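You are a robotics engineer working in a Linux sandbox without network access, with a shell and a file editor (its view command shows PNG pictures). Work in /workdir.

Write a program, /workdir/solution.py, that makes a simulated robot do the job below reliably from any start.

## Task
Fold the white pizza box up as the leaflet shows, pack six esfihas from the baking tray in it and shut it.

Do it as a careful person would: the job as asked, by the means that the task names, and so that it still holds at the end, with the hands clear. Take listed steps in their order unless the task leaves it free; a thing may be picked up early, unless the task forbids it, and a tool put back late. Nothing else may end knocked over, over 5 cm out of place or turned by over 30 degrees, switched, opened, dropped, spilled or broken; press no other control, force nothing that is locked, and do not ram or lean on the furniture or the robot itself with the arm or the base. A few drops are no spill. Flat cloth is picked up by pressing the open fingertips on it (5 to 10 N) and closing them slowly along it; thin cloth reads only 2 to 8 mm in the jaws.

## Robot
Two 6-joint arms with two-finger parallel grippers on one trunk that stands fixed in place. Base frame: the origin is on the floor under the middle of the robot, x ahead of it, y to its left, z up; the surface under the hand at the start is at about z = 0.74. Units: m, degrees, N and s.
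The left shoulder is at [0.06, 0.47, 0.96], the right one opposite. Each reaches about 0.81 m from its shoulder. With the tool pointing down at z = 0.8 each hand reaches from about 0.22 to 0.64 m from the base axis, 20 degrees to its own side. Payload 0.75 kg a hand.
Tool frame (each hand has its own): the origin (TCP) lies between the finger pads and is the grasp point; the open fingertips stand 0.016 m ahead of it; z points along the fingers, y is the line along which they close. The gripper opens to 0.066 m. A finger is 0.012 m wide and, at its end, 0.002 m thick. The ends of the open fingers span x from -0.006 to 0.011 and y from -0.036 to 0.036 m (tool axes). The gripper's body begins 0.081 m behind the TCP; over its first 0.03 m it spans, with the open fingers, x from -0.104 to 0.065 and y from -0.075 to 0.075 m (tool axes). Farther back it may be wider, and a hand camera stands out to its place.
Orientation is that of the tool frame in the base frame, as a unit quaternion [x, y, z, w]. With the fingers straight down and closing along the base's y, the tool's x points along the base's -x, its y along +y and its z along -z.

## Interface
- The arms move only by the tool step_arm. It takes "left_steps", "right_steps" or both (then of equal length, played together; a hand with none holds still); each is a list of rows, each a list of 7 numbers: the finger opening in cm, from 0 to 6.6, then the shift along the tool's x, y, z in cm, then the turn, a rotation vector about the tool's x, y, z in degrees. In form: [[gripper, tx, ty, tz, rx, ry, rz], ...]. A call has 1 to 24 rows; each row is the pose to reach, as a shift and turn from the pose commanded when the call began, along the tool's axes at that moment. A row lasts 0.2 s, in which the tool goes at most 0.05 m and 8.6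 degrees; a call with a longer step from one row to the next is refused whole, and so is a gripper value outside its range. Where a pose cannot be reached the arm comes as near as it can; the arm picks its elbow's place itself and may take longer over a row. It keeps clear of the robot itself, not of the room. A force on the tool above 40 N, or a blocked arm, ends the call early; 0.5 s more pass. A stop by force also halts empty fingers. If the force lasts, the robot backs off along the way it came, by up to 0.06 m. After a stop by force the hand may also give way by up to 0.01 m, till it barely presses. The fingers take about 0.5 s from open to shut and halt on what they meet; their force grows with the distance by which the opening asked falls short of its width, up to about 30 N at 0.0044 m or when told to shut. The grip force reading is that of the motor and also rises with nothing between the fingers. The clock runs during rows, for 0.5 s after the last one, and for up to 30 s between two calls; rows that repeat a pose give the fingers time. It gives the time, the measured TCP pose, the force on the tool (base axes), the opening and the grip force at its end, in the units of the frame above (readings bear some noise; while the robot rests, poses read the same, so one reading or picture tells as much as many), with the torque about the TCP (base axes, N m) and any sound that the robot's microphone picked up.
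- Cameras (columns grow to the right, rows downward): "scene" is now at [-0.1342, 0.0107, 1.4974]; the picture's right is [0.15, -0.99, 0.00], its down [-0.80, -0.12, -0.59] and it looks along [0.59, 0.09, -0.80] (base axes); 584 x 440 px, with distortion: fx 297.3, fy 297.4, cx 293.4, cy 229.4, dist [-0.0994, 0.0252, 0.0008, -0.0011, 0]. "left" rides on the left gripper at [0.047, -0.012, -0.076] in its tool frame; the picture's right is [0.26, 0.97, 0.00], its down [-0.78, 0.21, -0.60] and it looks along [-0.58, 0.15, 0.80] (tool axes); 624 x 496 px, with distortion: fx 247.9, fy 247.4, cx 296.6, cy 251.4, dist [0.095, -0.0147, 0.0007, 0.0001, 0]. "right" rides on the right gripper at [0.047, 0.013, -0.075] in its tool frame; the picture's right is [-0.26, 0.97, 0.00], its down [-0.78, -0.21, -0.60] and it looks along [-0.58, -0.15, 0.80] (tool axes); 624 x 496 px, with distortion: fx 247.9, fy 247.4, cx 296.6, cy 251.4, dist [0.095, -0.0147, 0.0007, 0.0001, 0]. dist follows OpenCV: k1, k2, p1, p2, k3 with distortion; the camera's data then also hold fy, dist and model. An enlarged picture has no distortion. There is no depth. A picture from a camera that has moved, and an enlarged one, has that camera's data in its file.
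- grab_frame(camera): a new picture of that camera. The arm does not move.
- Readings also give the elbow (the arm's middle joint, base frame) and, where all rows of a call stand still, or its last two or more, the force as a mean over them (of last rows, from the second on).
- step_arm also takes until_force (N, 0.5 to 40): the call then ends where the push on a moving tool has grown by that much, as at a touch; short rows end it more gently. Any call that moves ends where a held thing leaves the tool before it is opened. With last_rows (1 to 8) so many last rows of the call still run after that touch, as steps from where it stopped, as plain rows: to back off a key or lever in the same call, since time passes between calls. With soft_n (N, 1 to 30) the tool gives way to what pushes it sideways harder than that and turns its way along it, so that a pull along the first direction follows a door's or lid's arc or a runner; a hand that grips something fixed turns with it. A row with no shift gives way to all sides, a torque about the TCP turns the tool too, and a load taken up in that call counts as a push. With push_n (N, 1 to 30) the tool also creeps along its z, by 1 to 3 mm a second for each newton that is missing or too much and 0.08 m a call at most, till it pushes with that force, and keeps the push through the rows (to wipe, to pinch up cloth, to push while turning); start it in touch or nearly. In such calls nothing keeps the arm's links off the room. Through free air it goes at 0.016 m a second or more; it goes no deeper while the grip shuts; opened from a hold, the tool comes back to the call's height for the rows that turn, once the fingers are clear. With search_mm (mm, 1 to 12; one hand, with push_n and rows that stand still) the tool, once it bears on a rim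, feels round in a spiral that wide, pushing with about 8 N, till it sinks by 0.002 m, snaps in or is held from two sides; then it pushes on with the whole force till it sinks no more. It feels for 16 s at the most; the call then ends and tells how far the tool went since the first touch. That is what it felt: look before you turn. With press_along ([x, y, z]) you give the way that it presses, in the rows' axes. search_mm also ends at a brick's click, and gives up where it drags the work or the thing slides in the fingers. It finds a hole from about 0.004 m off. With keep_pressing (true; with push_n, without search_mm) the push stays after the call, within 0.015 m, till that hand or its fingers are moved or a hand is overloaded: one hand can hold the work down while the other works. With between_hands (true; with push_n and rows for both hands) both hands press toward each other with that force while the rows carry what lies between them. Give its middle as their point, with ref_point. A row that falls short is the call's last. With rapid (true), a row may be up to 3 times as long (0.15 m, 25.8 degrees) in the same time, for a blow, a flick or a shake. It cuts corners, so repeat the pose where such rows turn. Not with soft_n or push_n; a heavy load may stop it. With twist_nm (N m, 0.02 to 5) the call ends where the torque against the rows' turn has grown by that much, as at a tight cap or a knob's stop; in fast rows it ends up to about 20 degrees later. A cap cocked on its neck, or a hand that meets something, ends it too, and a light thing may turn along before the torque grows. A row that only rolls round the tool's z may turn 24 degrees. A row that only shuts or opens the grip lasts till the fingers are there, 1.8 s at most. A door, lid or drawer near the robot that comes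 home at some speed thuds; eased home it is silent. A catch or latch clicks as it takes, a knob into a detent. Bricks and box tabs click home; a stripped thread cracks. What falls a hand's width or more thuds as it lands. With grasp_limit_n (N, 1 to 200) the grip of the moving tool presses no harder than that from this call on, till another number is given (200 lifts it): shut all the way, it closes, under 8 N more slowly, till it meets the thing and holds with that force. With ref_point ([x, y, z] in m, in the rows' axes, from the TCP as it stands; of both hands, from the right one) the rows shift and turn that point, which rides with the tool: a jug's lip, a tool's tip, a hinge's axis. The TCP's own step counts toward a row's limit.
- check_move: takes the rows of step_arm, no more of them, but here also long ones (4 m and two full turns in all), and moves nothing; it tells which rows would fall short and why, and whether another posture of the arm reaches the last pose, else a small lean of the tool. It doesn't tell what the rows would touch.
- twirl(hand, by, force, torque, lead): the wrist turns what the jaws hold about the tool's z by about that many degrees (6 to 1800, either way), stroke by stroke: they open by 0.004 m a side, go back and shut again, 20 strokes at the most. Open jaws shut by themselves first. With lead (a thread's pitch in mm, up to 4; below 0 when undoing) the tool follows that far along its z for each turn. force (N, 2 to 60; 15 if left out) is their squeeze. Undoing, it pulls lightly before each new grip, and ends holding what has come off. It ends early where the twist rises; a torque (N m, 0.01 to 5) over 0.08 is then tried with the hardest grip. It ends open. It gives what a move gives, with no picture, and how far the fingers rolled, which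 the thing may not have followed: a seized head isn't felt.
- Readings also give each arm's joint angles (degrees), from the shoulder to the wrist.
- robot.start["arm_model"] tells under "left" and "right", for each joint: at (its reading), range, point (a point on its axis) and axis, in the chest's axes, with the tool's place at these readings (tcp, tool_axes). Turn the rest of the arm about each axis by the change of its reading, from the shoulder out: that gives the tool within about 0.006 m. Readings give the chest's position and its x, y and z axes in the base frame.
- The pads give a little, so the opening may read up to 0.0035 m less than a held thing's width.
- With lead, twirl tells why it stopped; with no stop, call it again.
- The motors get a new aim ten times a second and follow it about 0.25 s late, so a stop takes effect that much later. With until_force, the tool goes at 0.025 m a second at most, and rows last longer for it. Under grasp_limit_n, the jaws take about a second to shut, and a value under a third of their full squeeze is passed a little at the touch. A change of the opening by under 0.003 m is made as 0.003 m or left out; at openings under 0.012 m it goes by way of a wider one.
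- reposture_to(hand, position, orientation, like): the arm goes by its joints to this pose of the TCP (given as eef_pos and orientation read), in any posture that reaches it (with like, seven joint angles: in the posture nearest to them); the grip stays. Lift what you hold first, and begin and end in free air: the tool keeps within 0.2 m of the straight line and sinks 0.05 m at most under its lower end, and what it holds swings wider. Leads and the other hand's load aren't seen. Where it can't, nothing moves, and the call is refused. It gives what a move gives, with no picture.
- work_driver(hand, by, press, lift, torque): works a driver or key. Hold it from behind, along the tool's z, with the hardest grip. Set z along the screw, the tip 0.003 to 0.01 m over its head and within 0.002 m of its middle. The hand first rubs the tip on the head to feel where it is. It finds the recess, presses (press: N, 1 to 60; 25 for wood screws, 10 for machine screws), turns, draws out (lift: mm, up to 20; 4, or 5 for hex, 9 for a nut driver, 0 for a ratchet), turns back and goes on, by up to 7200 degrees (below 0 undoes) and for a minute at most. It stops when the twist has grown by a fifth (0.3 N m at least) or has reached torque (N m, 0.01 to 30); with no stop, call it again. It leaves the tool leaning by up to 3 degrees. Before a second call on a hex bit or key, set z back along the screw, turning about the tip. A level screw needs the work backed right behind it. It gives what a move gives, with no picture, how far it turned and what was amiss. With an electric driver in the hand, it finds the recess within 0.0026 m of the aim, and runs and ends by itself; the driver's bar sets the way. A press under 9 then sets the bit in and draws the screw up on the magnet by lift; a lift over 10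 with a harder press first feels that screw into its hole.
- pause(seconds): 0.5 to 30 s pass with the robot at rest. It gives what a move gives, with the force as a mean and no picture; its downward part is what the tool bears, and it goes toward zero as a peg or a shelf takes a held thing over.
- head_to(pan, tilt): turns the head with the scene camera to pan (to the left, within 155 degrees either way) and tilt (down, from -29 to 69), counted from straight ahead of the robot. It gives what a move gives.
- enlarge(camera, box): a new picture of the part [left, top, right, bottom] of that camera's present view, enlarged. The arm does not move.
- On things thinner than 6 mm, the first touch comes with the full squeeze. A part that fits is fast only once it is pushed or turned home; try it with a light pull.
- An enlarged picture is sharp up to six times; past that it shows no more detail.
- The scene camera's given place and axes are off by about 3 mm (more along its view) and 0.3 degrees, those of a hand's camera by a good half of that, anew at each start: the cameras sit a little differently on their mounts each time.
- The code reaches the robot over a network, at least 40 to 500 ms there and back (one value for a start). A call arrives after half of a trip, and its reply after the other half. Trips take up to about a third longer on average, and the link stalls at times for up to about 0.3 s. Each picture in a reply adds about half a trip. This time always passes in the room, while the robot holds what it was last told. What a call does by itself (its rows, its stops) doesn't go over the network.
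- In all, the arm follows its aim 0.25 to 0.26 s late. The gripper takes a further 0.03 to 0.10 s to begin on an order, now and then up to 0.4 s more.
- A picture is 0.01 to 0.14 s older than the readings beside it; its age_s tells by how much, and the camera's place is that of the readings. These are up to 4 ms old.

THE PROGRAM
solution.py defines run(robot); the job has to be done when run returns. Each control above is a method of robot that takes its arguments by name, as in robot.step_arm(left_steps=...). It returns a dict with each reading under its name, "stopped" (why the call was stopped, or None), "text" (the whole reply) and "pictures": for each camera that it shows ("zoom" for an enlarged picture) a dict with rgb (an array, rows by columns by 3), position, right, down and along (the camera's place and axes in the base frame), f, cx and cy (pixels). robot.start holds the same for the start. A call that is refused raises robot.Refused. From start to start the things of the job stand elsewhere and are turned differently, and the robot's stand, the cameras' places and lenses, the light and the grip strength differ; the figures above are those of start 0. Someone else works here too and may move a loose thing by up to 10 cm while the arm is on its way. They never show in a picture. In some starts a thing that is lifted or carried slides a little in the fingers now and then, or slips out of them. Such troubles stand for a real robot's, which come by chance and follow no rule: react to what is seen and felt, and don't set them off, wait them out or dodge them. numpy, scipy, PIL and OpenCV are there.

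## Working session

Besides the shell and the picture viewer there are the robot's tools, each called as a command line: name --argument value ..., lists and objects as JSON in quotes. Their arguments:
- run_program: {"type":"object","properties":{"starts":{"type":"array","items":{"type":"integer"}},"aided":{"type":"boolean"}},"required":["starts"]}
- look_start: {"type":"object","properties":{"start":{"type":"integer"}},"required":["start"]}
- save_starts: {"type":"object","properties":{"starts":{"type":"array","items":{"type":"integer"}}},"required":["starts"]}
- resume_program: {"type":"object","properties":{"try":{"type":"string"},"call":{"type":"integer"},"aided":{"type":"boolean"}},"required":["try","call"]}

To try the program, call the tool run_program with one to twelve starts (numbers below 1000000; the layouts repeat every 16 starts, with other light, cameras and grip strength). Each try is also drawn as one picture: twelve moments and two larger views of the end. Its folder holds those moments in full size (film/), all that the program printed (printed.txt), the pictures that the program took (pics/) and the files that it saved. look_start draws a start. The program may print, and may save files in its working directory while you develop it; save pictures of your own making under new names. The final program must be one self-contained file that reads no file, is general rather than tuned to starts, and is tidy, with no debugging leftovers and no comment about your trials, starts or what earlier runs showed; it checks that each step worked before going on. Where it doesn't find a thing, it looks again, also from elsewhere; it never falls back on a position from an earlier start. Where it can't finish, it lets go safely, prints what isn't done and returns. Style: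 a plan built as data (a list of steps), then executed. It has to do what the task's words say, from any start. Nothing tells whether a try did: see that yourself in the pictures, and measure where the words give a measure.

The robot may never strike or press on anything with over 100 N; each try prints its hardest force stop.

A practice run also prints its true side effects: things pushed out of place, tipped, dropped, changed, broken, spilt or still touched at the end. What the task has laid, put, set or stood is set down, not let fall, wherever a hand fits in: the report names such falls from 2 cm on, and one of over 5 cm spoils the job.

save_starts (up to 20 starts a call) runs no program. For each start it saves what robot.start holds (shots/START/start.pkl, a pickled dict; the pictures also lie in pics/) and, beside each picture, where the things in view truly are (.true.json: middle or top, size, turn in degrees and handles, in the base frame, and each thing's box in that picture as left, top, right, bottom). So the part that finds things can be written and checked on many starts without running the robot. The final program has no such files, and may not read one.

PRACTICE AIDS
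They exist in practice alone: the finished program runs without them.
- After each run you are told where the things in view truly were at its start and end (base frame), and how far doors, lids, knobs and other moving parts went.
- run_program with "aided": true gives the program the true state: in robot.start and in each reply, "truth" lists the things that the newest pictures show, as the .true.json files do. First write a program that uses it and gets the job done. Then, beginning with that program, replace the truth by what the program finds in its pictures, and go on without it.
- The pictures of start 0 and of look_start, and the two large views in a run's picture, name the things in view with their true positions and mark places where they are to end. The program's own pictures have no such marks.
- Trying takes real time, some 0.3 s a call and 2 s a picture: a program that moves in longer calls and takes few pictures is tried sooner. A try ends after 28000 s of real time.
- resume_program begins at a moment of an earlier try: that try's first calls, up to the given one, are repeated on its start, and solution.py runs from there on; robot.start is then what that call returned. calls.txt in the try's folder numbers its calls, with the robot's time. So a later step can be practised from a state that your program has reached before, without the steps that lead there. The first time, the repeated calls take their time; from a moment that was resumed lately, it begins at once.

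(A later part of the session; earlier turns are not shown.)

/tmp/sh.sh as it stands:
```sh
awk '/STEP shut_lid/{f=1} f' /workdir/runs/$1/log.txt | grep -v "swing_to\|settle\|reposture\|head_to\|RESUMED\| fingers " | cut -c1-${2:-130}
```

```bash
cd /workdir; for r in 1 11; do echo == $r; bash /tmp/sh.sh 116_start$r 170| tail -n +49 | grep -v "^   " ; done; for r in 5 12 13 14; do echo == $r;  bash /tmp/sh.sh 116_start$r 150| grep -v "^   " ; done
```

```text
== 1
again: the flap does not go in
 LID 1117 pic 272 t 1755 place 347 237 -12 d 5.2 2.7 -0.3 bw=54 l=46 f=62 
STEP shut_lid call 1117 real 1565
 confirm right True 1123 pic 274 t 1765 place 341 234 -12 d -0.9 -0.5 -0.3  BAD iw 90/86 wt 89/93
again: the flap does not go in
 LID 1155 pic 276 t 1816 place 356 262 -12 d 8.0 4.2 -0.6 bw=85 l=86 f=86 BAD nbe 84/89 fbe 84/89
STEP press_lid call 1155 real 1633
 confirm left False 1159 pic 278 t 1823 place 356 262 -12 d 8.0 4.2 -0.6  BAD nbe 84/89 fbe 84/89
again: the box has moved
 LID 1165 pic 280 t 1829 place 356 262 -12 d 8.4 4.2 -0.6  BAD nbe 84/89 fbe 84/89
STEP press_lid call 1165 real 1642
 confirm left False 1169 pic 282 t 1833 place 356 262 -12 d 8.4 4.2 -0.6  BAD nbe 84/89 fbe 84/89
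again: the box has moved
 LID 1175 pic 284 t 1840 place 356 262 -12 d 8.4 4.2 -0.6  BAD nbe 84/89 fbe 84/89
STEP press_lid call 1175 real 1651
 confirm left False 1179 pic 286 t 1843 place 356 262 -12 d 8.4 4.2 -0.6  BAD nbe 84/89 fbe 84/89
again: the box has moved
 LID 1185 pic 288 t 1850 place 356 262 -12 d 8.4 4.2 -0.6  BAD nbe 84/89 fbe 84/89
STEP press_lid call 1185 real 1660
 confirm left False 1189 pic 290 t 1854 place 356 262 -12 d 8.4 4.2 -0.6  BAD nbe 84/89 fbe 84/89
again: the box has moved
 LID 1195 pic 292 t 1860 place 356 262 -12 d 8.4 4.2 -0.6  BAD nbe 84/89 fbe 84/89
STEP press_lid call 1195 real 1669
 confirm left False 1199 pic 294 t 1865 place 356 262 -12 d 8.4 4.2 -0.6  BAD nbe 84/89 fbe 84/89
again: the box has moved
 LID 1205 pic 296 t 1871 place 356 262 -12 d 8.4 4.2 -0.6  BAD nbe 84/89 fbe 84/89
STEP press_lid call 1205 real 1679
 confirm left False 1209 pic 298 t 1876 place 356 262 -12 d 8.4 4.2 -0.6  BAD nbe 84/89 fbe 84/89
again: the box has moved
 LID 1215 pic 300 t 1882 place 356 262 -12 d 8.4 4.3 -0.6  BAD nbe 84/89 fbe 84/89
STEP press_lid call 1215 real 1687
 confirm left False 1219 pic 302 t 1886 place 356 262 -12 d 8.4 4.3 -0.6  BAD nbe 84/89 fbe 84/89
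again: the box has moved
 LID 1225 pic 304 t 1892 place 356 262 -12 d 8.4 4.2 -0.6  BAD nbe 84/89 fbe 84/89
STEP press_lid call 1225 real 1695
 confirm left False 1229 pic 306 t 1896 place 356 262 -12 d 8.4 4.2 -0.6  BAD nbe 84/89 fbe 84/89
again: the box has moved
 LID 1235 pic 308 t 1903 place 356 262 -12 d 8.4 4.3 -0.6  BAD nbe 84/89 fbe 84/89
STEP press_lid call 1235 real 1703
 confirm left False 1239 pic 310 t 1907 place 356 262 -12 d 8.4 4.3 -0.6  BAD nbe 84/89 fbe 84/89
again: the box has moved
 LID 1245 pic 312 t 1914 place 356 262 -12 d 8.5 4.2 -0.6  BAD nbe 84/89 fbe 84/89
not done: shut the lid
== 11
 LID 1123 pic 273 t 1907 place 347 219 -8 d 7.5 4.0 0.3 bw=86 l=85 f=23 BAD nbe 85/89 fbe 84/89
STEP press_lid call 1123 real 1648
 confirm left False 1127 pic 275 t 1914 place 347 219 -8 d 7.5 4.0 0.3  BAD fbe 84/89 wt 89/93 f 23/86
again: the box has moved
 LID 1133 pic 277 t 1921 place 346 219 -8 d 6.5 3.9 0.3  BAD nbe 85/89 fbe 84/89
STEP press_lid call 1133 real 1659
 confirm left False 1137 pic 279 t 1926 place 346 219 -8 d 6.5 3.9 0.3  BAD fbe 84/89 wt 89/93 f 23/86
again: the box has moved
 LID 1143 pic 281 t 1933 place 346 219 -8 d 6.6 3.9 0.3  BAD nbe 85/89 fbe 84/89
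STEP press_lid call 1143 real 1669
 confirm left False 1147 pic 283 t 1938 place 346 219 -8 d 6.6 3.9 0.3  BAD fbe 84/89 f 23/86
again: the box has moved
 LID 1153 pic 285 t 1945 place 346 219 -8 d 6.6 3.8 0.3  BAD nbe 85/89 fbe 84/89
STEP press_lid call 1153 real 1678
 confirm left False 1157 pic 287 t 1950 place 346 219 -8 d 6.6 3.8 0.3  BAD fbe 84/89 wt 89/93 f 23/86
again: the box has moved
 LID 1163 pic 289 t 1957 place 346 218 -8 d 6.5 3.8 0.3  BAD nbe 85/89 fbe 84/89
STEP press_lid call 1163 real 1686
 confirm left False 1167 pic 291 t 1962 place 346 218 -8 d 6.5 3.8 0.3  BAD nbe 85/89 fbe 84/89 f 23/86
again: the box has moved
 LID 1174 pic 293 t 1970 place 346 219 -8 d 6.6 3.8 0.3  BAD nbe 85/89 fbe 84/89
STEP press_lid call 1174 real 1694
 confirm left False 1178 pic 295 t 1975 place 346 219 -8 d 6.6 3.8 0.3  BAD fbe 84/89 f 23/86
again: the box has moved
 LID 1184 pic 297 t 1982 place 346 219 -8 d 6.6 3.8 0.3  BAD nbe 85/89 fbe 84/89
STEP press_lid call 1184 real 1703
 confirm left False 1188 pic 299 t 1987 place 346 219 -8 d 6.6 3.8 0.3  BAD nbe 85/89 fbe 84/89 f 23/86
again: the box has moved
 LID 1194 pic 301 t 1994 place 346 219 -8 d 6.6 3.8 0.3  BAD nbe 85/89 fbe 84/89
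STEP press_lid call 1194 real 1712
 confirm left False 1198 pic 303 t 1999 place 346 219 -8 d 6.6 3.8 0.3  BAD nbe 85/89 fbe 84/89 f 23/86
again: the box has moved
 LID 1204 pic 305 t 2006 place 346 218 -8 d 6.6 3.8 0.3  BAD nbe 85/89 fbe 84/89
STEP press_lid call 1204 real 1722
 confirm left False 1208 pic 307 t 2010 place 346 218 -8 d 6.6 3.8 0.3  BAD fbe 84/89 f 23/86
again: the box has moved
 LID 1214 pic 309 t 2017 place 346 218 -8 d 6.6 3.8 0.3  BAD nbe 85/89 fbe 84/89
not done: shut the lid
== 5
STEP shut_lid call 1201 real 1689
 confirm right True 1207 pic 304 t 1870 place 379 66 -15 d 1.5 2.7 -0.2  BAD f 49/55
again: the flap does not go in
 LID 1241 pic 306 t 1926 place 390 86 -17 d 6.6 2.4 -0.1 bw=51 l=42 f=61 
STEP shut_lid call 1241 real 1767
 confirm right True 1247 pic 308 t 1936 place 384 88 -17 d 1.3 3.7 -0.1  
again: the right hand has slipped off the wall top
 LID 1267 pic 310 t 1964 place 391 99 -18 d 6.2 1.9 -0.8  
STEP shut_lid call 1267 real 1795
 confirm right True 1273 pic 312 t 1973 place 387 100 -18 d 1.8 3.0 -0.8  
again: the flap does not go in
 LID 1304 pic 314 t 2021 place 397 118 -19 d 6.5 1.9 -0.5 bw=54 l=42 f=64 BAD l 42/45
STEP shut_lid call 1304 real 1863
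 confirm right True 1310 pic 316 t 2031 place 392 119 -19 d 1.9 3.0 -0.6  BAD wt 89/93 iw 90/86 l 42/45
again: the flap does not go in
 LID 1344 pic 318 t 2082 place 401 131 -21 d 6.6 2.3 -0.4 bw=54 l=43 f=65 BAD l 43/46
STEP shut_lid call 1344 real 1926
 confirm right True 1350 pic 320 t 2092 place 396 133 -21 d 2.3 3.6 -0.5  BAD wt 89/93 bw 54/51 iw 90/86 l 43/46
again: the flap does not go in
 LID 1385 pic 322 t 2144 place 407 147 -24 d 6.5 2.8 -0.6 bw=55 l=43 f=65 BAD l 43/47
STEP shut_lid call 1385 real 1989
 confirm right True 1391 pic 324 t 2154 place 403 148 -24 d 2.5 3.8 -0.7  BAD wt 89/94 bw 55/52 iw 90/85 l 43/47
again: the flap does not go in
 LID 1426 pic 326 t 2205 place 413 161 -24 d 6.7 1.9 -0.4 bw=55 l=44 f=65 BAD l 44/47
STEP shut_lid call 1426 real 2058
 confirm right True 1432 pic 328 t 2215 place 409 162 -24 d 2.6 3.4 -0.4  BAD wt 89/94 bw 55/52 iw 90/85 l 44/47
again: the right hand has slipped off the wall top
 LID 1452 pic 330 t 2243 place 417 173 -25 d 6.7 2.2 0.1  BAD l 43/46
not done: shut the lid
== 12
STEP shut_lid call 1119 real 1558
 confirm right True 1125 pic 291 t 1741 place 355 78 -16 d 1.3 2.9 0.2  BAD f 50/54
again: the flap does not go in
 LID 1159 pic 293 t 1796 place 364 95 -18 d 5.5 1.8 -0.4 bw=51 l=41 f=61 
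STEP shut_lid call 1159 real 1636
 confirm right True 1165 pic 295 t 1806 place 360 97 -18 d 1.7 3.9 -0.4  BAD wt 89/93
again: the flap does not go in
 LID 1194 pic 297 t 1852 place 362 85 -19 d 4.9 2.0 0.2 bw=51 l=41 f=61 
STEP shut_lid call 1194 real 1702
 confirm right True 1200 pic 299 t 1862 place 358 87 -19 d 0.8 4.1 0.3  BAD iw 90/86 wt 89/93
again: the flap does not go in
 LID 1232 pic 301 t 1911 place 362 73 -19 d 5.5 1.5 -0.3 bw=51 l=42 f=61 
STEP shut_lid call 1232 real 1768
 MOVE
 confirm left True 1236 pic 303 t 1921 place 358 74 -19 d 2.2 2.1 -0.3  BAD iw 90/86 wt 89/94
 hover fs 102 0 +1 +1 1236 pic 303 t 1921 place 358 74 -19 d 2.2 2.1 -0.3  BAD iw 90/86 wt 89/94
 LID 1247 pic 305 t 1937 place 381 121 -25 d 5.2 2.3 0.5  
STEP shut_lid call 1247 real 1794
 confirm right True 1253 pic 307 t 1945 place 377 123 -25 d 1.2 4.4 0.4  BAD iw 90/86 wt 89/94
again: the flap does not go in
 LID 1285 pic 309 t 1994 place 385 131 -25 d 4.9 1.9 0.4 bw=54 l=41 f=63 BAD l 41/44
STEP shut_lid call 1285 real 1860
 confirm right True 1291 pic 311 t 2004 place 381 133 -25 d 0.9 3.7 0.4  BAD iw 90/85 l 41/44 wt 89/94
again: the flap does not go in
 LID 1324 pic 313 t 2054 place 392 144 -25 d 5.4 1.9 -0.0 bw=54 l=43 f=63 BAD l 43/46
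STEP shut_lid call 1324 real 1925
 confirm right True 1330 pic 315 t 2064 place 387 146 -25 d 1.2 4.0 -0.1  BAD iw 90/85 l 43/46 wt 89/94
again: the flap does not go in
 LID 1363 pic 317 t 2114 place 399 159 -25 d 5.2 1.7 0.2 bw=55 l=43 f=63 BAD l 43/47
not done: shut the lid
== 13
STEP shut_lid call 985 real 1339
 confirm right True 991 pic 246 t 1516 place 357 78 -15 d 1.1 0.6 0.1  BAD f 51/54
again: the right hand has slipped off the wall top
again: the box is not seen
 LID 1045 pic 263 t 1664 place 442 193 -42 d 99.9 170.5 -27.5 bw=50 l=47 f=-11 BAD f -11/77 l 47/16 nW 61/93
STEP shut_lid call 1045 real 1531
 MOVE
 confirm left False 1049 pic 265 t 1680 place 442 193 -42 d 99.9 170.5 -27.5  BAD l 47/13 bw 50/28 fbe -11/86 nbe -11/83 f -11/77 fs 104/90
again: the box is not seen
 LID 1075 pic 279 t 1738 place 427 226 -29 d 87.6 202.6 -16.8  BAD f 1/77 l 45/12 nW 55/93
STEP shut_lid call 1075 real 1623
again: the box cannot be moved
 LID 1078 pic 281 t 1743 place 426 225 -29 d 86.8 201.4 -16.9  BAD f 1/77 l 45/12 nW 55/93
STEP shut_lid call 1078 real 1627
again: the box cannot be moved
 LID 1081 pic 283 t 1746 place 426 225 -29 d 86.7 201.3 -16.9  BAD f 1/77 l 45/12 nW 55/93
STEP shut_lid call 1081 real 1631
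again: the box cannot be moved
 LID 1084 pic 285 t 1748 place 426 225 -29 d 86.8 201.4 -16.9  BAD f 1/77 l 45/12 nW 55/93
STEP shut_lid call 1084 real 1635
again: the box cannot be moved
 LID 1087 pic 287 t 1751 place 426 225 -29 d 86.7 201.3 -16.9  BAD f 1/77 l 45/12 nW 55/93
STEP shut_lid call 1087 real 1639
again: the box cannot be moved
 LID 1090 pic 289 t 1754 place 426 225 -29 d 86.8 201.4 -16.9  BAD f 1/77 l 45/12 nW 55/93
STEP shut_lid call 1090 real 1644
again: the box cannot be moved
 LID 1093 pic 291 t 1757 place 426 225 -29 d 86.8 201.3 -16.9  BAD f 1/77 l 45/12 nW 55/93
not done: shut the lid
== 14
STEP shut_lid call 959 real 1492
 confirm right True 965 pic 248 t 1775 place 353 133 -10 d 1.6 0.4 -0.8  BAD f 52/56
again: stopped in row 23 (left hand): the force on the tool passed its limit at 40 N (the readings are from after the stop); the commanded pose is now
 LOOK 1009 pic 261 t 1896 place 395 330 -23 d 1.9 4.4 -0.4 bw=38 l=51 f=53 BAD bw 38/13 l 51/76 fW 97/93 nbe 93/103 ns 95/90
 LID 1009 pic 261 t 1896 place 395 330 -23 d 1.9 4.4 -0.4 bw=38 l=51 f=53 BAD bw 38/13 l 51/76 fW 97/93 nbe 93/103 ns 95/90
STEP shut_lid call 1009 real 1656
 MOVE
 confirm left False 1013 pic 263 t 1922 place 395 330 -23 d 1.9 4.4 -0.4  BAD fW 97/93 l 51/76
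 LOOK 1018 pic 265 t 1930 place 393 326 -23 d -0.0 1.3 -0.4  BAD fs 85/89 l 51/76 fW 97/93
 hover fs 102 0 +1 +1 1020 pic 265 t 1936 place 393 326 -23 d -0.0 1.3 -0.4  BAD fs 85/89 bw 38/13 fW 97/93 l 51/76
 LID 1031 pic 267 t 1953 place 377 216 -20 d 2.0 6.0 -0.1  BAD bw 37/11 l 50/74 fW 101/93 nbe 93/103
STEP shut_lid call 1031 real 1704
 confirm right True 1037 pic 269 t 1964 place 371 214 -20 d -3.8 4.0 -0.2  BAD bw 37/11 l 50/74 fW 101/93
again: the flap does not go in
 LID 1069 pic 271 t 2022 place 371 210 -19 d 1.2 6.9 -0.0 bw=47 l=49 f=55 BAD bw 47/17 l 49/79 fW 101/93 nbe 89/104
STEP shut_lid call 1069 real 1782
 confirm right False 1075 pic 273 t 2033 place 371 210 -19 d 1.2 6.9 -0.0  BAD l 49/79 fW 101/93 fw 84/89
again: the box has moved
 LID 1083 pic 275 t 2047 place 371 211 -19 d 1.8 7.3 -0.1  BAD bw 47/17 l 49/79 fW 101/93 nbe 86/104
STEP shut_lid call 1083 real 1799
 confirm right False 1089 pic 277 t 2057 place 371 211 -19 d 1.8 7.3 -0.1  BAD l 49/79 fW 101/93 fw 84/89
again: the box has moved
 LID 1097 pic 279 t 2071 place 372 211 -19 d 2.2 7.5 -0.0  BAD bw 47/17 l 49/79 fW 101/93 nbe 86/104
STEP shut_lid call 1097 real 1814
 confirm right False 1103 pic 281 t 2082 place 372 211 -19 d 2.2 7.5 -0.0  BAD l 49/79 fW 101/93 fw 84/89
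again: the box has moved
 LID 1111 pic 283 t 2095 place 372 211 -19 d 2.2 7.5 -0.1  BAD bw 47/17 l 49/79 fW 101/93 nbe 86/104
STEP shut_lid call 1111 real 1830
 confirm right True 1117 pic 285 t 2106 place 365 208 -19 d -4.4 4.4 -0.1  BAD l 49/79 fW 101/93 fw 84/89
again: the flap does not go in
 LID 1150 pic 287 t 2165 place 370 213 -20 d 0.4 7.4 -0.3 bw=51 l=51 f=55 BAD bw 51/21 l 51/81 fW 101/93 nbe 86/104
STEP shut_lid call 1150 real 1901
 confirm right True 1156 pic 289 t 2177 place 363 210 -20 d -6.4 4.6 -0.4  BAD l 51/81 fW 101/93 fw 82/89
again: the right hand has slipped off the wall top
 LID 1182 pic 291 t 2226 place 328 122 -17 d -3.6 5.9 -0.4 bw=50 l=52 f=55 BAD l 52/81
not done: shut the lid
```

```bash
cd /workdir; for r in 5 12 13 14 9 15; do echo == $r;  bash /tmp/sh.sh 116_start$r 120| awk '/^STEP/{n++} n<2' | grep -v "hold_front\|shut_lid [rl]" | head -19 ; done
```

```text
== 5
STEP shut_lid call 1201 real 1689
 confirm right True 1207 pic 304 t 1870 place 379 66 -15 d 1.5 2.7 -0.2  BAD f 49/55
   1212 touch r @ 1 -97 57 e -1 -0 -1 F -2 -4 3 g 0.0 26N  box 378 68 -15  
   1216 touch r @ 2 -91 49 e -0 3 3 F -2 -3 7 g 0.0 26N  box 377 65 -15  
   1217 bear r @ 2 -91 49 e -0 0 -0 F 2 2 8 g 0.0 25N  box 377 65 -15  
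   1218 guide_flap l @ 1 284 152 e 0 254 70 F 8 1 -2 g 49.8 0N l=8 box 377 65 -15  
   1219 guide_flap l @ 5 90 106 e 3 61 24 F 1 1 4 g 49.8 0N l=19 bw=91 box 377 65 -15  
   1220 guide_flap l @ 4 35 83 e 3 5 1 F -5 6 3 g 49.8 0N l=65 box 377 65 -15  
   1221 guide_flap r @ 1 -89 47 e -0 -2 -1 F -1 -7 15 g 0.0 26N l=61 f=96 box 377 63 -15  
   1222 lower_lid l @ 5 35 85 e 4 9 6 F -6 16 15 g 50.5 3N l=63 f=101 box 377 63 -15  
   1223 lower_lid l @ 5 31 78 e 5 10 3 F -6 16 11 g 50.3 2N l=69 f=109 box 377 63 -15  
   1224 lower_lid l @ 6 30 77 e 5 12 7 F -7 21 19 g 50.3 2N f=111 box 377 63 -15  
   1225 bear r @ 2 -90 47 e 2 -1 0 F -0 -1 1 g 0.0 26N  box 378 62 -15  
   1226 bear l @ 5 32 77 e -1 2 -1 F 3 -1 4 g 49.8 0N l=74 f=106 bw=87 box 378 62 -15  
   1227 guide_flap r @ 1 -90 47 e 1 -2 -2 F 1 1 -6 g 0.0 25N l=75 f=104 bw=86 box 378 62 -15  
   1228 guide_flap r @ 1 -87 48 e 1 -1 -1 F -7 -14 1 g 0.0 26N l=77 f=106 box 381 67 -16  
again: the flap does not go in
 LID 1241 pic 306 t 1926 place 390 86 -17 d 6.6 2.4 -0.1 bw=51 l=42 f=61 
== 12
STEP shut_lid call 1119 real 1558
 confirm right True 1125 pic 291 t 1741 place 355 78 -16 d 1.3 2.9 0.2  BAD f 50/54
   1130 touch r @ 1 -96 58 e -1 0 -0 F -4 -6 3 g 0.0 25N  box 354 80 -16  
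   1134 touch r @ 0 -92 48 e -1 3 2 F -1 -4 7 g 0.0 25N  box 354 78 -16  
   1135 bear r @ 0 -92 48 e -1 -1 -0 F 2 4 8 g 0.0 25N  box 353 77 -16  
   1136 guide_flap l @ -2 283 150 e -2 254 68 F 7 2 -2 g 49.6 0N l=8 box 353 77 -16  
   1137 guide_flap l @ 2 91 104 e 1 61 22 F 2 2 3 g 49.6 0N bw=91 l=18 box 353 76 -16  
   1138 guide_flap l @ 3 34 83 e 2 4 1 F -4 6 3 g 49.6 0N l=64 box 353 76 -16  
   1139 guide_flap r @ -2 -89 45 e -3 -2 -2 F -3 -6 16 g 0.0 25N f=95 l=61 box 352 74 -16  
   1140 lower_lid l @ 4 34 84 e 3 7 6 F -7 16 13 g 49.9 1N f=100 l=63 box 352 74 -16  
   1141 lower_lid l @ 3 29 77 e 3 7 2 F -4 14 8 g 49.9 1N wt=92 iw=87 f=108 l=70 box 353 74 -16  
   1142 lower_lid l @ 4 29 76 e 4 10 6 F -6 20 18 g 49.9 0N f=111 box 353 74 -16  
   1143 bear r @ 1 -89 45 e 1 -0 0 F 2 -2 4 g 0.0 26N  box 353 73 -16  
   1144 bear l @ 4 31 76 e -0 1 0 F -1 3 8 g 50.2 2N bw=89 f=108 l=72 box 353 73 -16  
   1145 guide_flap r @ 0 -90 45 e 1 -1 -2 F 2 0 -6 g 0.0 25N f=106 box 353 73 -16  
   1146 guide_flap r @ -1 -87 45 e 1 -2 -2 F -7 -16 2 g 0.0 25N bw=85 l=77 box 356 76 -16  
again: the flap does not go in
 LID 1159 pic 293 t 1796 place 364 95 -18 d 5.5 1.8 -0.4 bw=51 l=41 f=61 
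== 13
STEP shut_lid call 985 real 1339
 confirm right True 991 pic 246 t 1516 place 357 78 -15 d 1.1 0.6 0.1  BAD f 51/54
   996 touch r @ 1 -99 58 e -1 0 -0 F -3 -6 2 g 0.0 24N  box 357 83 -15  
   1000 touch r @ 4 -97 50 e 2 2 4 F -2 -2 6 g 0.0 24N  box 357 83 -15  
   1001 bear r @ 5 -96 48 e -0 -2 -2 F 3 2 6 g 0.0 23N  box 356 80 -16  
   1002 guide_flap l @ -5 271 162 e -5 245 80 F 8 1 -3 g 50.0 0N l=9 box 356 80 -16  
   1003 guide_flap l @ 0 91 93 e 0 63 11 F 3 1 3 g 50.0 0N bw=91 l=23 fbe=90 box 356 79 -16  
   1004 guide_flap l @ 3 73 86 e 4 8 4 F -6 12 8 g 50.4 1N l=42 box 348 43 -15  
   1005 guide_flap r @ -10 -65 32 e -6 -11 -14 F -8 -16 7 g 0.0 24N l=34 box 352 39 -14  
again: the right hand has slipped off the wall top
again: the box is not seen
 LID 1045 pic 263 t 1664 place 442 193 -42 d 99.9 170.5 -27.5 bw=50 l=47 f=-11 BAD f -11/77 l 47/16 nW 61/93
== 14
STEP shut_lid call 959 real 1492
 confirm right True 965 pic 248 t 1775 place 353 133 -10 d 1.6 0.4 -0.8  BAD f 52/56
   970 touch r @ 0 -99 58 e -1 -1 -0 F -4 -6 3 g 0.0 25N  box 353 135 -9  
   972 touch r @ 1 -93 50 e 1 2 4 F -2 -5 6 g 0.0 25N  box 353 132 -9  
   973 bear r @ 0 -92 49 e -2 -1 -1 F 4 3 8 g 0.0 26N  box 352 131 -9  
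   974 guide_flap l @ 4 286 151 e 2 256 69 F 7 2 -4 g 50.1 0N l=27 box 352 130 -9 1 
   975 guide_flap l @ 4 41 179 e 3 11 97 F -0 -2 -1 g 49.9 0N l=122 fW=100 box 352 130 -9  ['stopped in row 23 (left han
again: stopped in row 23 (left hand): the force on the tool passed its limit at 40 N (the readings are from after the st
 LOOK 1009 pic 261 t 1896 place 395 330 -23 d 1.9 4.4 -0.4 bw=38 l=51 f=53 BAD bw 38/13 l 51/76 fW 97/93 nbe 93/103 ns 9
 LID 1009 pic 261 t 1896 place 395 330 -23 d 1.9 4.4 -0.4 bw=38 l=51 f=53 BAD bw 38/13 l 51/76 fW 97/93 nbe 93/103 ns 95
== 9
STEP shut_lid call 903 real 1250
 confirm right True 909 pic 234 t 1445 place 333 41 -6 d -1.0 0.4 -0.9  
   914 touch r @ -1 -100 58 e 1 -0 -0 F -2 -4 4 g 0.0 23N  box 335 45 -5  
   915 touch r @ -1 -96 48 e 1 2 2 F -0 -2 6 g 0.0 23N  box 335 43 -5  
   916 bear r @ -0 -96 48 e -1 0 -1 F 0 2 9 g 0.0 22N  box 334 43 -5  
   917 guide_flap l @ 2 283 150 e 2 256 68 F -1 1 -5 g 49.8 0N ns=90 l=8 box 334 42 -5  
   918 guide_flap l @ 1 86 106 e 2 59 23 F 1 1 3 g 49.8 0N bw=91 l=23 fbe=90 box 334 41 -6  
   919 guide_flap l @ 1 33 84 e 2 6 2 F -7 12 7 g 50.3 2N l=64 box 334 41 -6  
   920 guide_flap r @ -0 -93 44 e 0 -3 -2 F -3 -10 14 g 0.0 23N wt=94 iw=85 f=94 l=58 box 336 38 -6  
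   921 lower_lid l @ 1 37 91 e 7 7 12 F -8 24 21 g 50.7 3N f=100 box 338 33 -7  
   922 bear r @ -1 -90 41 e 0 -1 -0 F -1 -3 3 g 0.0 23N  box 339 32 -8  
   923 bear l @ 0 37 91 e -0 1 -0 F 0 3 7 g 50.2 1N  box 339 32 -8  
   924 guide_flap r @ -1 -91 41 e 0 -2 -3 F 0 -1 -7 g 0.0 23N  box 339 32 -8  
   925 guide_flap r @ -0 -82 44 e 1 -1 -0 F -1 -13 1 g 0.0 22N f=114 box 339 32 -8  
again: the flap does not go in
 LID 938 pic 236 t 1497 place 344 50 -11 d 3.6 2.1 -0.7 bw=30 l=47 f=42 BAD l 47/29 nW 97/92 f 42/60
== 15
STEP shut_lid call 942 real 1347
 confirm right True 948 pic 245 t 1486 place 345 38 -5 d 3.6 0.5 0.3  
   953 touch r @ 5 -99 58 e -0 0 0 F -3 -6 2 g 0.0 26N  box 342 42 -5  
   954 touch r @ 6 -94 48 e -0 3 2 F -1 -3 6 g 0.0 26N  box 341 40 -5  
   955 bear r @ 4 -94 47 e -1 -0 -1 F 1 4 8 g 0.0 26N  box 341 40 -5  
   956 guide_flap l @ 1 292 138 e -2 265 56 F -0 1 -5 g 49.9 0N ns=89 l=7 box 341 39 -5  
   957 guide_flap l @ 5 85 117 e 1 57 35 F 0 1 4 g 49.9 0N l=20 fbe=90 bw=91 box 341 38 -5  
   958 guide_flap l @ 7 34 84 e 3 5 2 F -7 12 7 g 50.2 1N l=64 box 341 38 -5  
   959 guide_flap r @ -1 -90 44 e -5 -1 -2 F -3 -8 15 g 0.0 26N f=96 l=58 box 343 35 -6  
   960 lower_lid l @ 7 38 90 e 10 7 11 F -6 20 19 g 50.4 2N f=103 box 345 30 -7  
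   961 bear r @ 2 -88 40 e 1 -2 -1 F -2 -3 -0 g 0.0 26N f=104 box 347 28 -8  
   962 bear l @ 6 38 90 e 0 0 0 F 0 2 7 g 50.0 0N  box 347 28 -8  
   963 guide_flap r @ 2 -88 40 e 1 -2 -3 F 3 0 -8 g 0.0 25N l=60 box 347 28 -8  
   964 guide_flap r @ 2 -78 42 e 1 1 -1 F -3 -15 1 g 0.0 26N f=124 box 347 28 -8  
again: the flap does not go in
 LID 977 pic 247 t 1537 place 351 42 -13 d 4.6 2.4 0.7 bw=34 l=44 f=50 BAD f 50/63 nW 98/94 l 44/30
```

```bash
cd /workdir; for r in 1 5 9 11 12 13 14 15; do echo == $r;  bash /tmp/sh.sh 116_start$r 100| grep  "hold_front\|touch r\|bear r\|guide_flap r\|confirm r" | awk '/confirm/{n++; k=0} {k++} n<4 && k<9' | cut -c1-92; done
```

```text
== 1
 confirm right True 1030 pic 262 t 1614 place 349 220 -10 d -0.7 -0.2 -0.3  BAD f 52/57
   1032 hold_front r @ 1 -124 37 e 2 0 2 F -2 -4 4 g 0.0 26N  box 350 220 -10  
   1033 hold_front r @ 0 -115 34 e 0 -2 -1 F -4 -9 2 g 0.0 26N  box 351 225 -10  
   1034 hold_front r @ 0 -117 61 e 0 1 3 F 2 4 -4 g 0.0 26N  box 351 225 -10  
   1035 touch r @ -1 -102 57 e -1 -1 -1 F -5 -9 3 g 0.0 26N  box 351 225 -10  
   1037 touch r @ -1 -99 49 e -1 1 3 F -4 -6 7 g 0.0 26N  box 351 225 -10  
   1038 bear r @ -3 -100 49 e -2 -1 -0 F 1 -1 10 g 0.0 26N  box 351 225 -10  
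   1042 guide_flap r @ -4 -98 47 e -2 -0 0 F -2 -10 16 g 0.0 26N l=66 f=94 box 351 224 -10  
 confirm right True 1084 pic 270 t 1704 place 341 219 -10 d -0.5 -0.0 -0.3  BAD l 46/48
   1086 hold_front r @ 1 -124 36 e 1 0 1 F -3 -6 3 g 0.0 25N  box 342 219 -10  
   1087 hold_front r @ 0 -115 33 e 1 -2 -2 F -5 -8 4 g 0.0 26N  box 343 224 -10  
   1088 hold_front r @ -1 -115 59 e -0 2 1 F 1 1 -4 g 0.0 26N  box 343 224 -10  
   1089 touch r @ -2 -101 57 e -2 -1 -1 F -3 -9 2 g 0.0 26N  box 343 224 -10  
   1093 touch r @ -1 -96 48 e -1 2 2 F -4 -5 4 g 0.0 26N  box 343 222 -10  
   1094 bear r @ -1 -97 47 e 1 -1 -1 F 4 4 7 g 0.0 26N  box 343 222 -10  
   1097 guide_flap r @ -2 -93 43 e -2 -2 -3 F -5 -8 14 g 0.0 26N l=63 f=97 box 342 218 -10  
 confirm right True 1123 pic 274 t 1765 place 341 234 -12 d -0.9 -0.5 -0.3  BAD iw 90/86 wt 
   1125 hold_front r @ -1 -121 40 e 0 4 5 F 0 0 2 g 0.0 26N  box 342 235 -12  
   1126 hold_front r @ -0 -115 34 e 1 -2 -1 F -5 -10 3 g 0.0 26N  box 343 240 -12  
   1127 hold_front r @ -1 -118 60 e 1 1 2 F 1 3 -4 g 0.0 26N  box 344 241 -12  
   1128 touch r @ -1 -103 59 e -0 -1 0 F -4 -10 3 g 0.0 26N  box 344 241 -12  
   1130 touch r @ -1 -101 49 e -0 1 3 F -4 -7 5 g 0.0 26N  box 344 241 -12  
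   1131 bear r @ -5 -102 49 e -3 -1 -0 F 2 4 9 g 0.0 25N  box 344 241 -12  
   1134 guide_flap r @ -5 -97 47 e -1 0 0 F -2 -6 14 g 0.0 26N l=66 f=94 box 343 238 -12  
== 5
 confirm right True 1207 pic 304 t 1870 place 379 66 -15 d 1.5 2.7 -0.2  BAD f 49/55
   1209 hold_front r @ 3 -121 36 e 1 0 1 F -3 -4 4 g 0.0 26N  box 377 63 -15  
   1210 hold_front r @ 2 -111 35 e 0 -1 -0 F -3 -5 3 g 0.0 26N  box 378 68 -15  
   1211 hold_front r @ 1 -113 58 e -1 0 -0 F -0 -2 -4 g 0.0 26N  box 378 68 -15  
   1212 touch r @ 1 -97 57 e -1 -0 -1 F -2 -4 3 g 0.0 26N  box 378 68 -15  
   1216 touch r @ 2 -91 49 e -0 3 3 F -2 -3 7 g 0.0 26N  box 377 65 -15  
   1217 bear r @ 2 -91 49 e -0 0 -0 F 2 2 8 g 0.0 25N  box 377 65 -15  
   1221 guide_flap r @ 1 -89 47 e -0 -2 -1 F -1 -7 15 g 0.0 26N l=61 f=96 box 377 63 -15  
 confirm right True 1247 pic 308 t 1936 place 384 88 -17 d 1.3 3.7 -0.1  
   1249 hold_front r @ 2 -119 37 e 1 1 2 F -4 -4 3 g 0.0 26N  box 383 84 -17  
   1250 hold_front r @ 2 -111 35 e 1 -2 0 F -4 -6 3 g 0.0 26N  box 385 92 -17  
   1251 hold_front r @ 3 -117 59 e 1 0 1 F -0 -0 -5 g 0.0 26N  box 385 92 -17  
   1252 touch r @ 2 -98 58 e 1 1 0 F -3 -6 3 g 0.0 25N  box 385 92 -17  
   1255 touch r @ -1 -101 51 e -0 1 5 F -6 -6 10 g 0.0 26N  box 386 94 -16  
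   1256 bear r @ -3 -107 46 e -2 -6 -5 F 2 -1 6 g 0.0 26N  box 386 94 -16  
 confirm right True 1273 pic 312 t 1973 place 387 100 -18 d 1.8 3.0 -0.8  
   1275 hold_front r @ 1 -119 38 e 1 2 3 F -2 -0 4 g 0.0 26N  box 385 97 -17  
   1276 hold_front r @ 1 -110 34 e 1 -1 -1 F -3 -7 2 g 0.0 26N  box 387 103 -17  
   1277 hold_front r @ 2 -114 58 e 1 1 0 F 0 2 -5 g 0.0 26N  box 387 104 -17  
   1278 touch r @ 0 -97 58 e -0 1 0 F -2 -6 3 g 0.0 26N  box 387 104 -17  
   1279 touch r @ 2 -96 53 e 1 2 6 F -3 -4 7 g 0.0 26N  box 387 104 -17  
   1280 bear r @ 2 -97 53 e 0 -1 0 F 2 2 9 g 0.0 25N  box 387 104 -17  
   1283 guide_flap r @ 1 -89 46 e -2 -3 -5 F -3 -5 12 g 0.0 26N wt=93 iw=86 l=62 f=95 box 38
== 9
 confirm right True 909 pic 234 t 1445 place 333 41 -6 d -1.0 0.4 -0.9  
   911 hold_front r @ 1 -124 38 e 2 1 3 F -1 -2 3 g 0.0 23N  box 334 40 -5  
   912 hold_front r @ -1 -114 35 e 1 -1 -0 F -2 -6 3 g 0.0 22N  box 335 45 -5  
   913 hold_front r @ -3 -117 57 e -1 -1 -1 F 1 1 -5 g 0.0 23N  box 335 45 -5  
   914 touch r @ -1 -100 58 e 1 -0 -0 F -2 -4 4 g 0.0 23N  box 335 45 -5  
   915 touch r @ -1 -96 48 e 1 2 2 F -0 -2 6 g 0.0 23N  box 335 43 -5  
   916 bear r @ -0 -96 48 e -1 0 -1 F 0 2 9 g 0.0 22N  box 334 43 -5  
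   920 guide_flap r @ -0 -93 44 e 0 -3 -2 F -3 -10 14 g 0.0 23N wt=94 iw=85 f=94 l=58 box 33
 confirm right True 944 pic 238 t 1507 place 339 49 -11 d -1.1 0.4 -0.7  BAD wt 89/95 f 42/6
   946 hold_front r @ -1 -123 36 e 0 1 1 F -3 -3 5 g 0.0 26N  box 340 48 -11  
   947 hold_front r @ -4 -114 33 e -2 -1 -2 F -3 -5 3 g 0.0 26N  box 342 54 -11  
   948 hold_front r @ -2 -119 57 e -1 -1 -1 F 1 -0 -5 g 0.0 26N  box 342 55 -11  
   949 touch r @ -2 -102 58 e -1 -1 -0 F -3 -4 2 g 0.0 26N  box 342 55 -11  
   953 touch r @ -0 -98 50 e 2 3 4 F -1 -4 8 g 0.0 26N  box 342 55 -11  
   954 bear r @ -2 -96 48 e -2 -1 -2 F 2 4 6 g 0.0 26N  box 341 51 -11  
   957 guide_flap r @ -2 -93 44 e -1 -2 -2 F -0 -5 12 g 0.0 26N f=102 l=63 box 340 47 -11  
 confirm right True 981 pic 242 t 1569 place 342 55 -14 d -1.8 -0.8 -0.8  BAD wt 89/95 f 57/
   983 hold_front r @ -1 -124 38 e 1 1 2 F -2 -2 3 g 0.0 26N  box 343 56 -13  
   984 hold_front r @ -3 -115 35 e -0 -1 -0 F -3 -6 3 g 0.0 26N  box 345 62 -13  
   985 hold_front r @ -4 -119 58 e -1 1 -0 F 1 0 -5 g 0.0 26N  box 345 62 -13  
   986 touch r @ -3 -103 58 e -0 -1 0 F -3 -5 3 g 0.0 26N  box 345 62 -13  
   990 touch r @ -3 -104 50 e -0 2 4 F -4 -7 10 g 0.0 25N  box 346 65 -13  
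   991 bear r @ -3 -104 50 e -0 -0 0 F 1 -1 11 g 0.0 25N  box 346 65 -13  
   994 guide_flap r @ -3 -103 49 e 0 -1 1 F -2 -6 16 g 0.0 26N f=90 l=67 box 346 64 -13  
== 11
 confirm right True 1052 pic 267 t 1780 place 334 159 -5 d -1.5 1.3 -0.1  
   1054 hold_front r @ 2 -124 37 e 3 -0 1 F -2 -4 3 g 0.0 22N  box 336 158 -5  
   1055 hold_front r @ 1 -115 35 e 1 -1 0 F -3 -8 2 g 0.0 23N  box 336 165 -5  
   1056 hold_front r @ -0 -116 60 e 0 2 2 F 2 3 -4 g 0.0 23N  box 337 166 -5  
   1057 touch r @ -2 -102 58 e -1 -0 -0 F -5 -6 3 g 0.0 23N  box 337 166 -5  
   1061 touch r @ -0 -101 48 e 1 1 2 F -2 -6 6 g 0.0 23N  box 337 166 -5  
   1062 bear r @ -5 -100 48 e -5 0 -0 F 0 2 9 g 0.0 22N  box 337 166 -5  
   1066 guide_flap r @ -7 -98 47 e -2 0 0 F -2 -8 16 g 0.0 22N f=99 box 337 165 -5  
 confirm right True 1092 pic 271 t 1854 place 334 193 -9 d -1.2 0.5 0.4  BAD iw 90/86 wt 89/
   1094 hold_front r @ 3 -123 39 e 2 1 4 F -2 -3 4 g 0.0 26N  box 336 193 -9  
   1095 hold_front r @ 0 -116 34 e -0 -2 -1 F -3 -8 3 g 0.0 26N  box 337 202 -9  
   1096 hold_front r @ 1 -119 60 e 0 2 1 F 1 2 -6 g 0.0 26N  box 337 202 -9  
   1097 touch r @ -1 -104 58 e -2 0 -0 F -4 -8 3 g 0.0 26N  box 337 202 -9  
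   1099 touch r @ -1 -106 48 e 1 -0 2 F -4 -8 7 g 0.0 26N  box 338 204 -8  
   1100 bear r @ -1 -108 47 e -1 -2 -1 F 2 4 9 g 0.0 26N  box 338 204 -8  
   1103 guide_flap r @ -3 -109 44 e -2 -3 -1 F -5 -10 16 g 0.0 25N l=67 f=80 box 338 203 -8 
== 12
 confirm right True 1125 pic 291 t 1741 place 355 78 -16 d 1.3 2.9 0.2  BAD f 50/54
   1127 hold_front r @ 5 -120 37 e 3 2 2 F -3 -1 3 g 0.0 26N  box 353 75 -16  
   1128 hold_front r @ 1 -111 34 e -1 -1 -1 F -4 -5 3 g 0.0 26N  box 354 80 -16  
   1129 hold_front r @ 2 -114 57 e 0 -0 -1 F -0 0 -5 g 0.0 25N  box 354 80 -16  
   1130 touch r @ 1 -96 58 e -1 0 -0 F -4 -6 3 g 0.0 25N  box 354 80 -16  
   1134 touch r @ 0 -92 48 e -1 3 2 F -1 -4 7 g 0.0 25N  box 354 78 -16  
   1135 bear r @ 0 -92 48 e -1 -1 -0 F 2 4 8 g 0.0 25N  box 353 77 -16  
   1139 guide_flap r @ -2 -89 45 e -3 -2 -2 F -3 -6 16 g 0.0 25N f=95 l=61 box 352 74 -16  
 confirm right True 1165 pic 295 t 1806 place 360 97 -18 d 1.7 3.9 -0.4  BAD wt 89/93
   1167 hold_front r @ 2 -119 38 e 2 1 3 F -3 -3 4 g 0.0 26N  box 358 93 -17  
   1168 hold_front r @ -1 -111 34 e -1 -2 -1 F -3 -6 3 g 0.0 26N  box 361 100 -17  
   1169 hold_front r @ 0 -116 58 e 1 -1 0 F 1 -1 -4 g 0.0 26N  box 361 100 -17  
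   1170 touch r @ -1 -99 58 e -1 -1 0 F -4 -7 2 g 0.0 26N  box 361 100 -17  
   1171 touch r @ -1 -98 51 e 0 3 5 F -3 -3 7 g 0.0 26N  box 362 102 -17  
   1172 bear r @ -1 -99 51 e -1 -1 -0 F 2 1 11 g 0.0 25N  box 362 102 -17  
   1175 guide_flap r @ -5 -86 41 e -3 -7 -8 F -4 -7 11 g 0.0 26N f=70 l=61 box 357 84 -17  
 confirm right True 1200 pic 299 t 1862 place 358 87 -19 d 0.8 4.1 0.3  BAD iw 90/86 wt 89/9
   1202 hold_front r @ -1 -118 39 e -1 2 3 F -2 -1 4 g 0.0 26N  box 357 83 -19  
   1203 hold_front r @ -0 -111 35 e -1 -1 -1 F -4 -7 4 g 0.0 26N  box 359 90 -19  
   1204 hold_front r @ -0 -115 58 e -2 1 -1 F 1 0 -4 g 0.0 26N  box 359 91 -19  
   1205 touch r @ -0 -99 58 e -1 0 -0 F -4 -6 3 g 0.0 26N  box 359 91 -19  
   1209 touch r @ 1 -96 51 e -0 2 5 F -3 -4 7 g 0.0 26N  box 359 91 -19  
   1210 bear r @ 0 -97 51 e -1 -1 -0 F -0 -1 11 g 0.0 25N  box 359 91 -19  
   1213 guide_flap r @ -4 -86 42 e -3 -6 -7 F -2 -5 10 g 0.0 26N f=69 l=60 box 354 76 -18  
== 13
 confirm right True 991 pic 246 t 1516 place 357 78 -15 d 1.1 0.6 0.1  BAD f 51/54
   993 hold_front r @ 2 -123 36 e -0 0 1 F -3 -3 3 g 0.0 23N  box 355 77 -15  
   994 hold_front r @ 1 -114 35 e -1 -1 -0 F -3 -7 2 g 0.0 23N  box 357 83 -15  
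   995 hold_front r @ 2 -115 57 e 0 1 -2 F -2 -0 -5 g 0.0 24N  box 357 83 -15  
   996 touch r @ 1 -99 58 e -1 0 -0 F -3 -6 2 g 0.0 24N  box 357 83 -15  
   1000 touch r @ 4 -97 50 e 2 2 4 F -2 -2 6 g 0.0 24N  box 357 83 -15  
   1001 bear r @ 5 -96 48 e -0 -2 -2 F 3 2 6 g 0.0 23N  box 356 80 -16  
   1005 guide_flap r @ -10 -65 32 e -6 -11 -14 F -8 -16 7 g 0.0 24N l=34 box 352 39 -14  
== 14
 confirm right True 965 pic 248 t 1775 place 353 133 -10 d 1.6 0.4 -0.8  BAD f 52/56
   967 hold_front r @ 4 -123 37 e 2 1 2 F -2 -3 3 g 0.0 25N  box 352 132 -9  
   968 hold_front r @ 2 -112 34 e 1 -2 -1 F -4 -8 3 g 0.0 26N  box 353 135 -9  
   969 hold_front r @ 1 -113 60 e -0 1 2 F 2 2 -5 g 0.0 26N  box 353 135 -9  
   970 touch r @ 0 -99 58 e -1 -1 -0 F -4 -6 3 g 0.0 25N  box 353 135 -9  
   972 touch r @ 1 -93 50 e 1 2 4 F -2 -5 6 g 0.0 25N  box 353 132 -9  
   973 bear r @ 0 -92 49 e -2 -1 -1 F 4 3 8 g 0.0 26N  box 352 131 -9  
 confirm right True 1037 pic 269 t 1964 place 371 214 -20 d -3.8 4.0 -0.2  BAD bw 37/11 l 50
   1039 hold_front r @ -10 -121 36 e -5 0 0 F -3 -7 3 g 0.0 25N  box 375 210 -20  
   1040 hold_front r @ -5 -112 34 e -0 -1 -1 F -5 -10 3 g 0.0 26N  box 377 216 -20  
   1041 hold_front r @ -0 -115 60 e 4 1 1 F 2 5 -4 g 0.0 26N  box 377 217 -20  
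   1042 touch r @ -4 -100 58 e -0 -1 0 F -5 -7 2 g 0.0 26N  box 377 217 -20  
   1043 touch r @ -5 -99 53 e -0 3 7 F -5 -5 8 g 0.0 26N  box 378 219 -20  
   1044 bear r @ -5 -101 53 e -0 -2 -0 F -1 -2 12 g 0.0 26N  box 378 219 -20  
   1047 guide_flap r @ -5 -86 41 e 0 -4 -10 F -2 -5 9 g 0.0 26N bw=29 box 370 203 -18  
 confirm right False 1075 pic 273 t 2033 place 371 210 -19 d 1.2 6.9 -0.0  BAD l 49/79 fW 10
== 15
 confirm right True 948 pic 245 t 1486 place 345 38 -5 d 3.6 0.5 0.3  
   950 hold_front r @ 9 -125 37 e 3 -1 1 F -2 -2 3 g 0.0 26N  box 341 38 -5  
   951 hold_front r @ 5 -113 34 e -0 -2 -1 F -4 -5 2 g 0.0 26N  box 342 42 -5  
   952 hold_front r @ 5 -116 57 e -0 -0 -1 F -1 -1 -5 g 0.0 26N  box 342 42 -5  
   953 touch r @ 5 -99 58 e -0 0 0 F -3 -6 2 g 0.0 26N  box 342 42 -5  
   954 touch r @ 6 -94 48 e -0 3 2 F -1 -3 6 g 0.0 26N  box 341 40 -5  
   955 bear r @ 4 -94 47 e -1 -0 -1 F 1 4 8 g 0.0 26N  box 341 40 -5  
   959 guide_flap r @ -1 -90 44 e -5 -1 -2 F -3 -8 15 g 0.0 26N f=96 l=58 box 343 35 -6  
 confirm right True 983 pic 249 t 1548 place 350 41 -13 d 3.8 0.8 0.6  BAD f 50/63 nW 98/94 
   985 hold_front r @ 8 -122 37 e 2 1 2 F -2 -1 3 g 0.0 25N  box 346 40 -13  
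   986 hold_front r @ 6 -113 34 e 0 -1 -1 F -3 -5 3 g 0.0 25N  box 348 48 -13  
   987 hold_front r @ 5 -119 58 e -1 -0 -0 F -1 -1 -5 g 0.0 25N  box 348 48 -13  
   988 touch r @ 6 -103 58 e 0 -1 -0 F -2 -5 2 g 0.0 24N  box 348 48 -13  
   990 touch r @ 5 -104 49 e -0 0 3 F -4 -8 10 g 0.0 25N l=30 box 349 51 -13  
   991 bear r @ 4 -105 48 e -1 -0 -1 F -1 -1 12 g 0.0 25N  box 349 51 -13  
   994 guide_flap r @ -2 -101 47 e -5 -0 1 F -4 -7 18 g 0.0 24N nfe=90 f=88 l=66 box 349 48 
```

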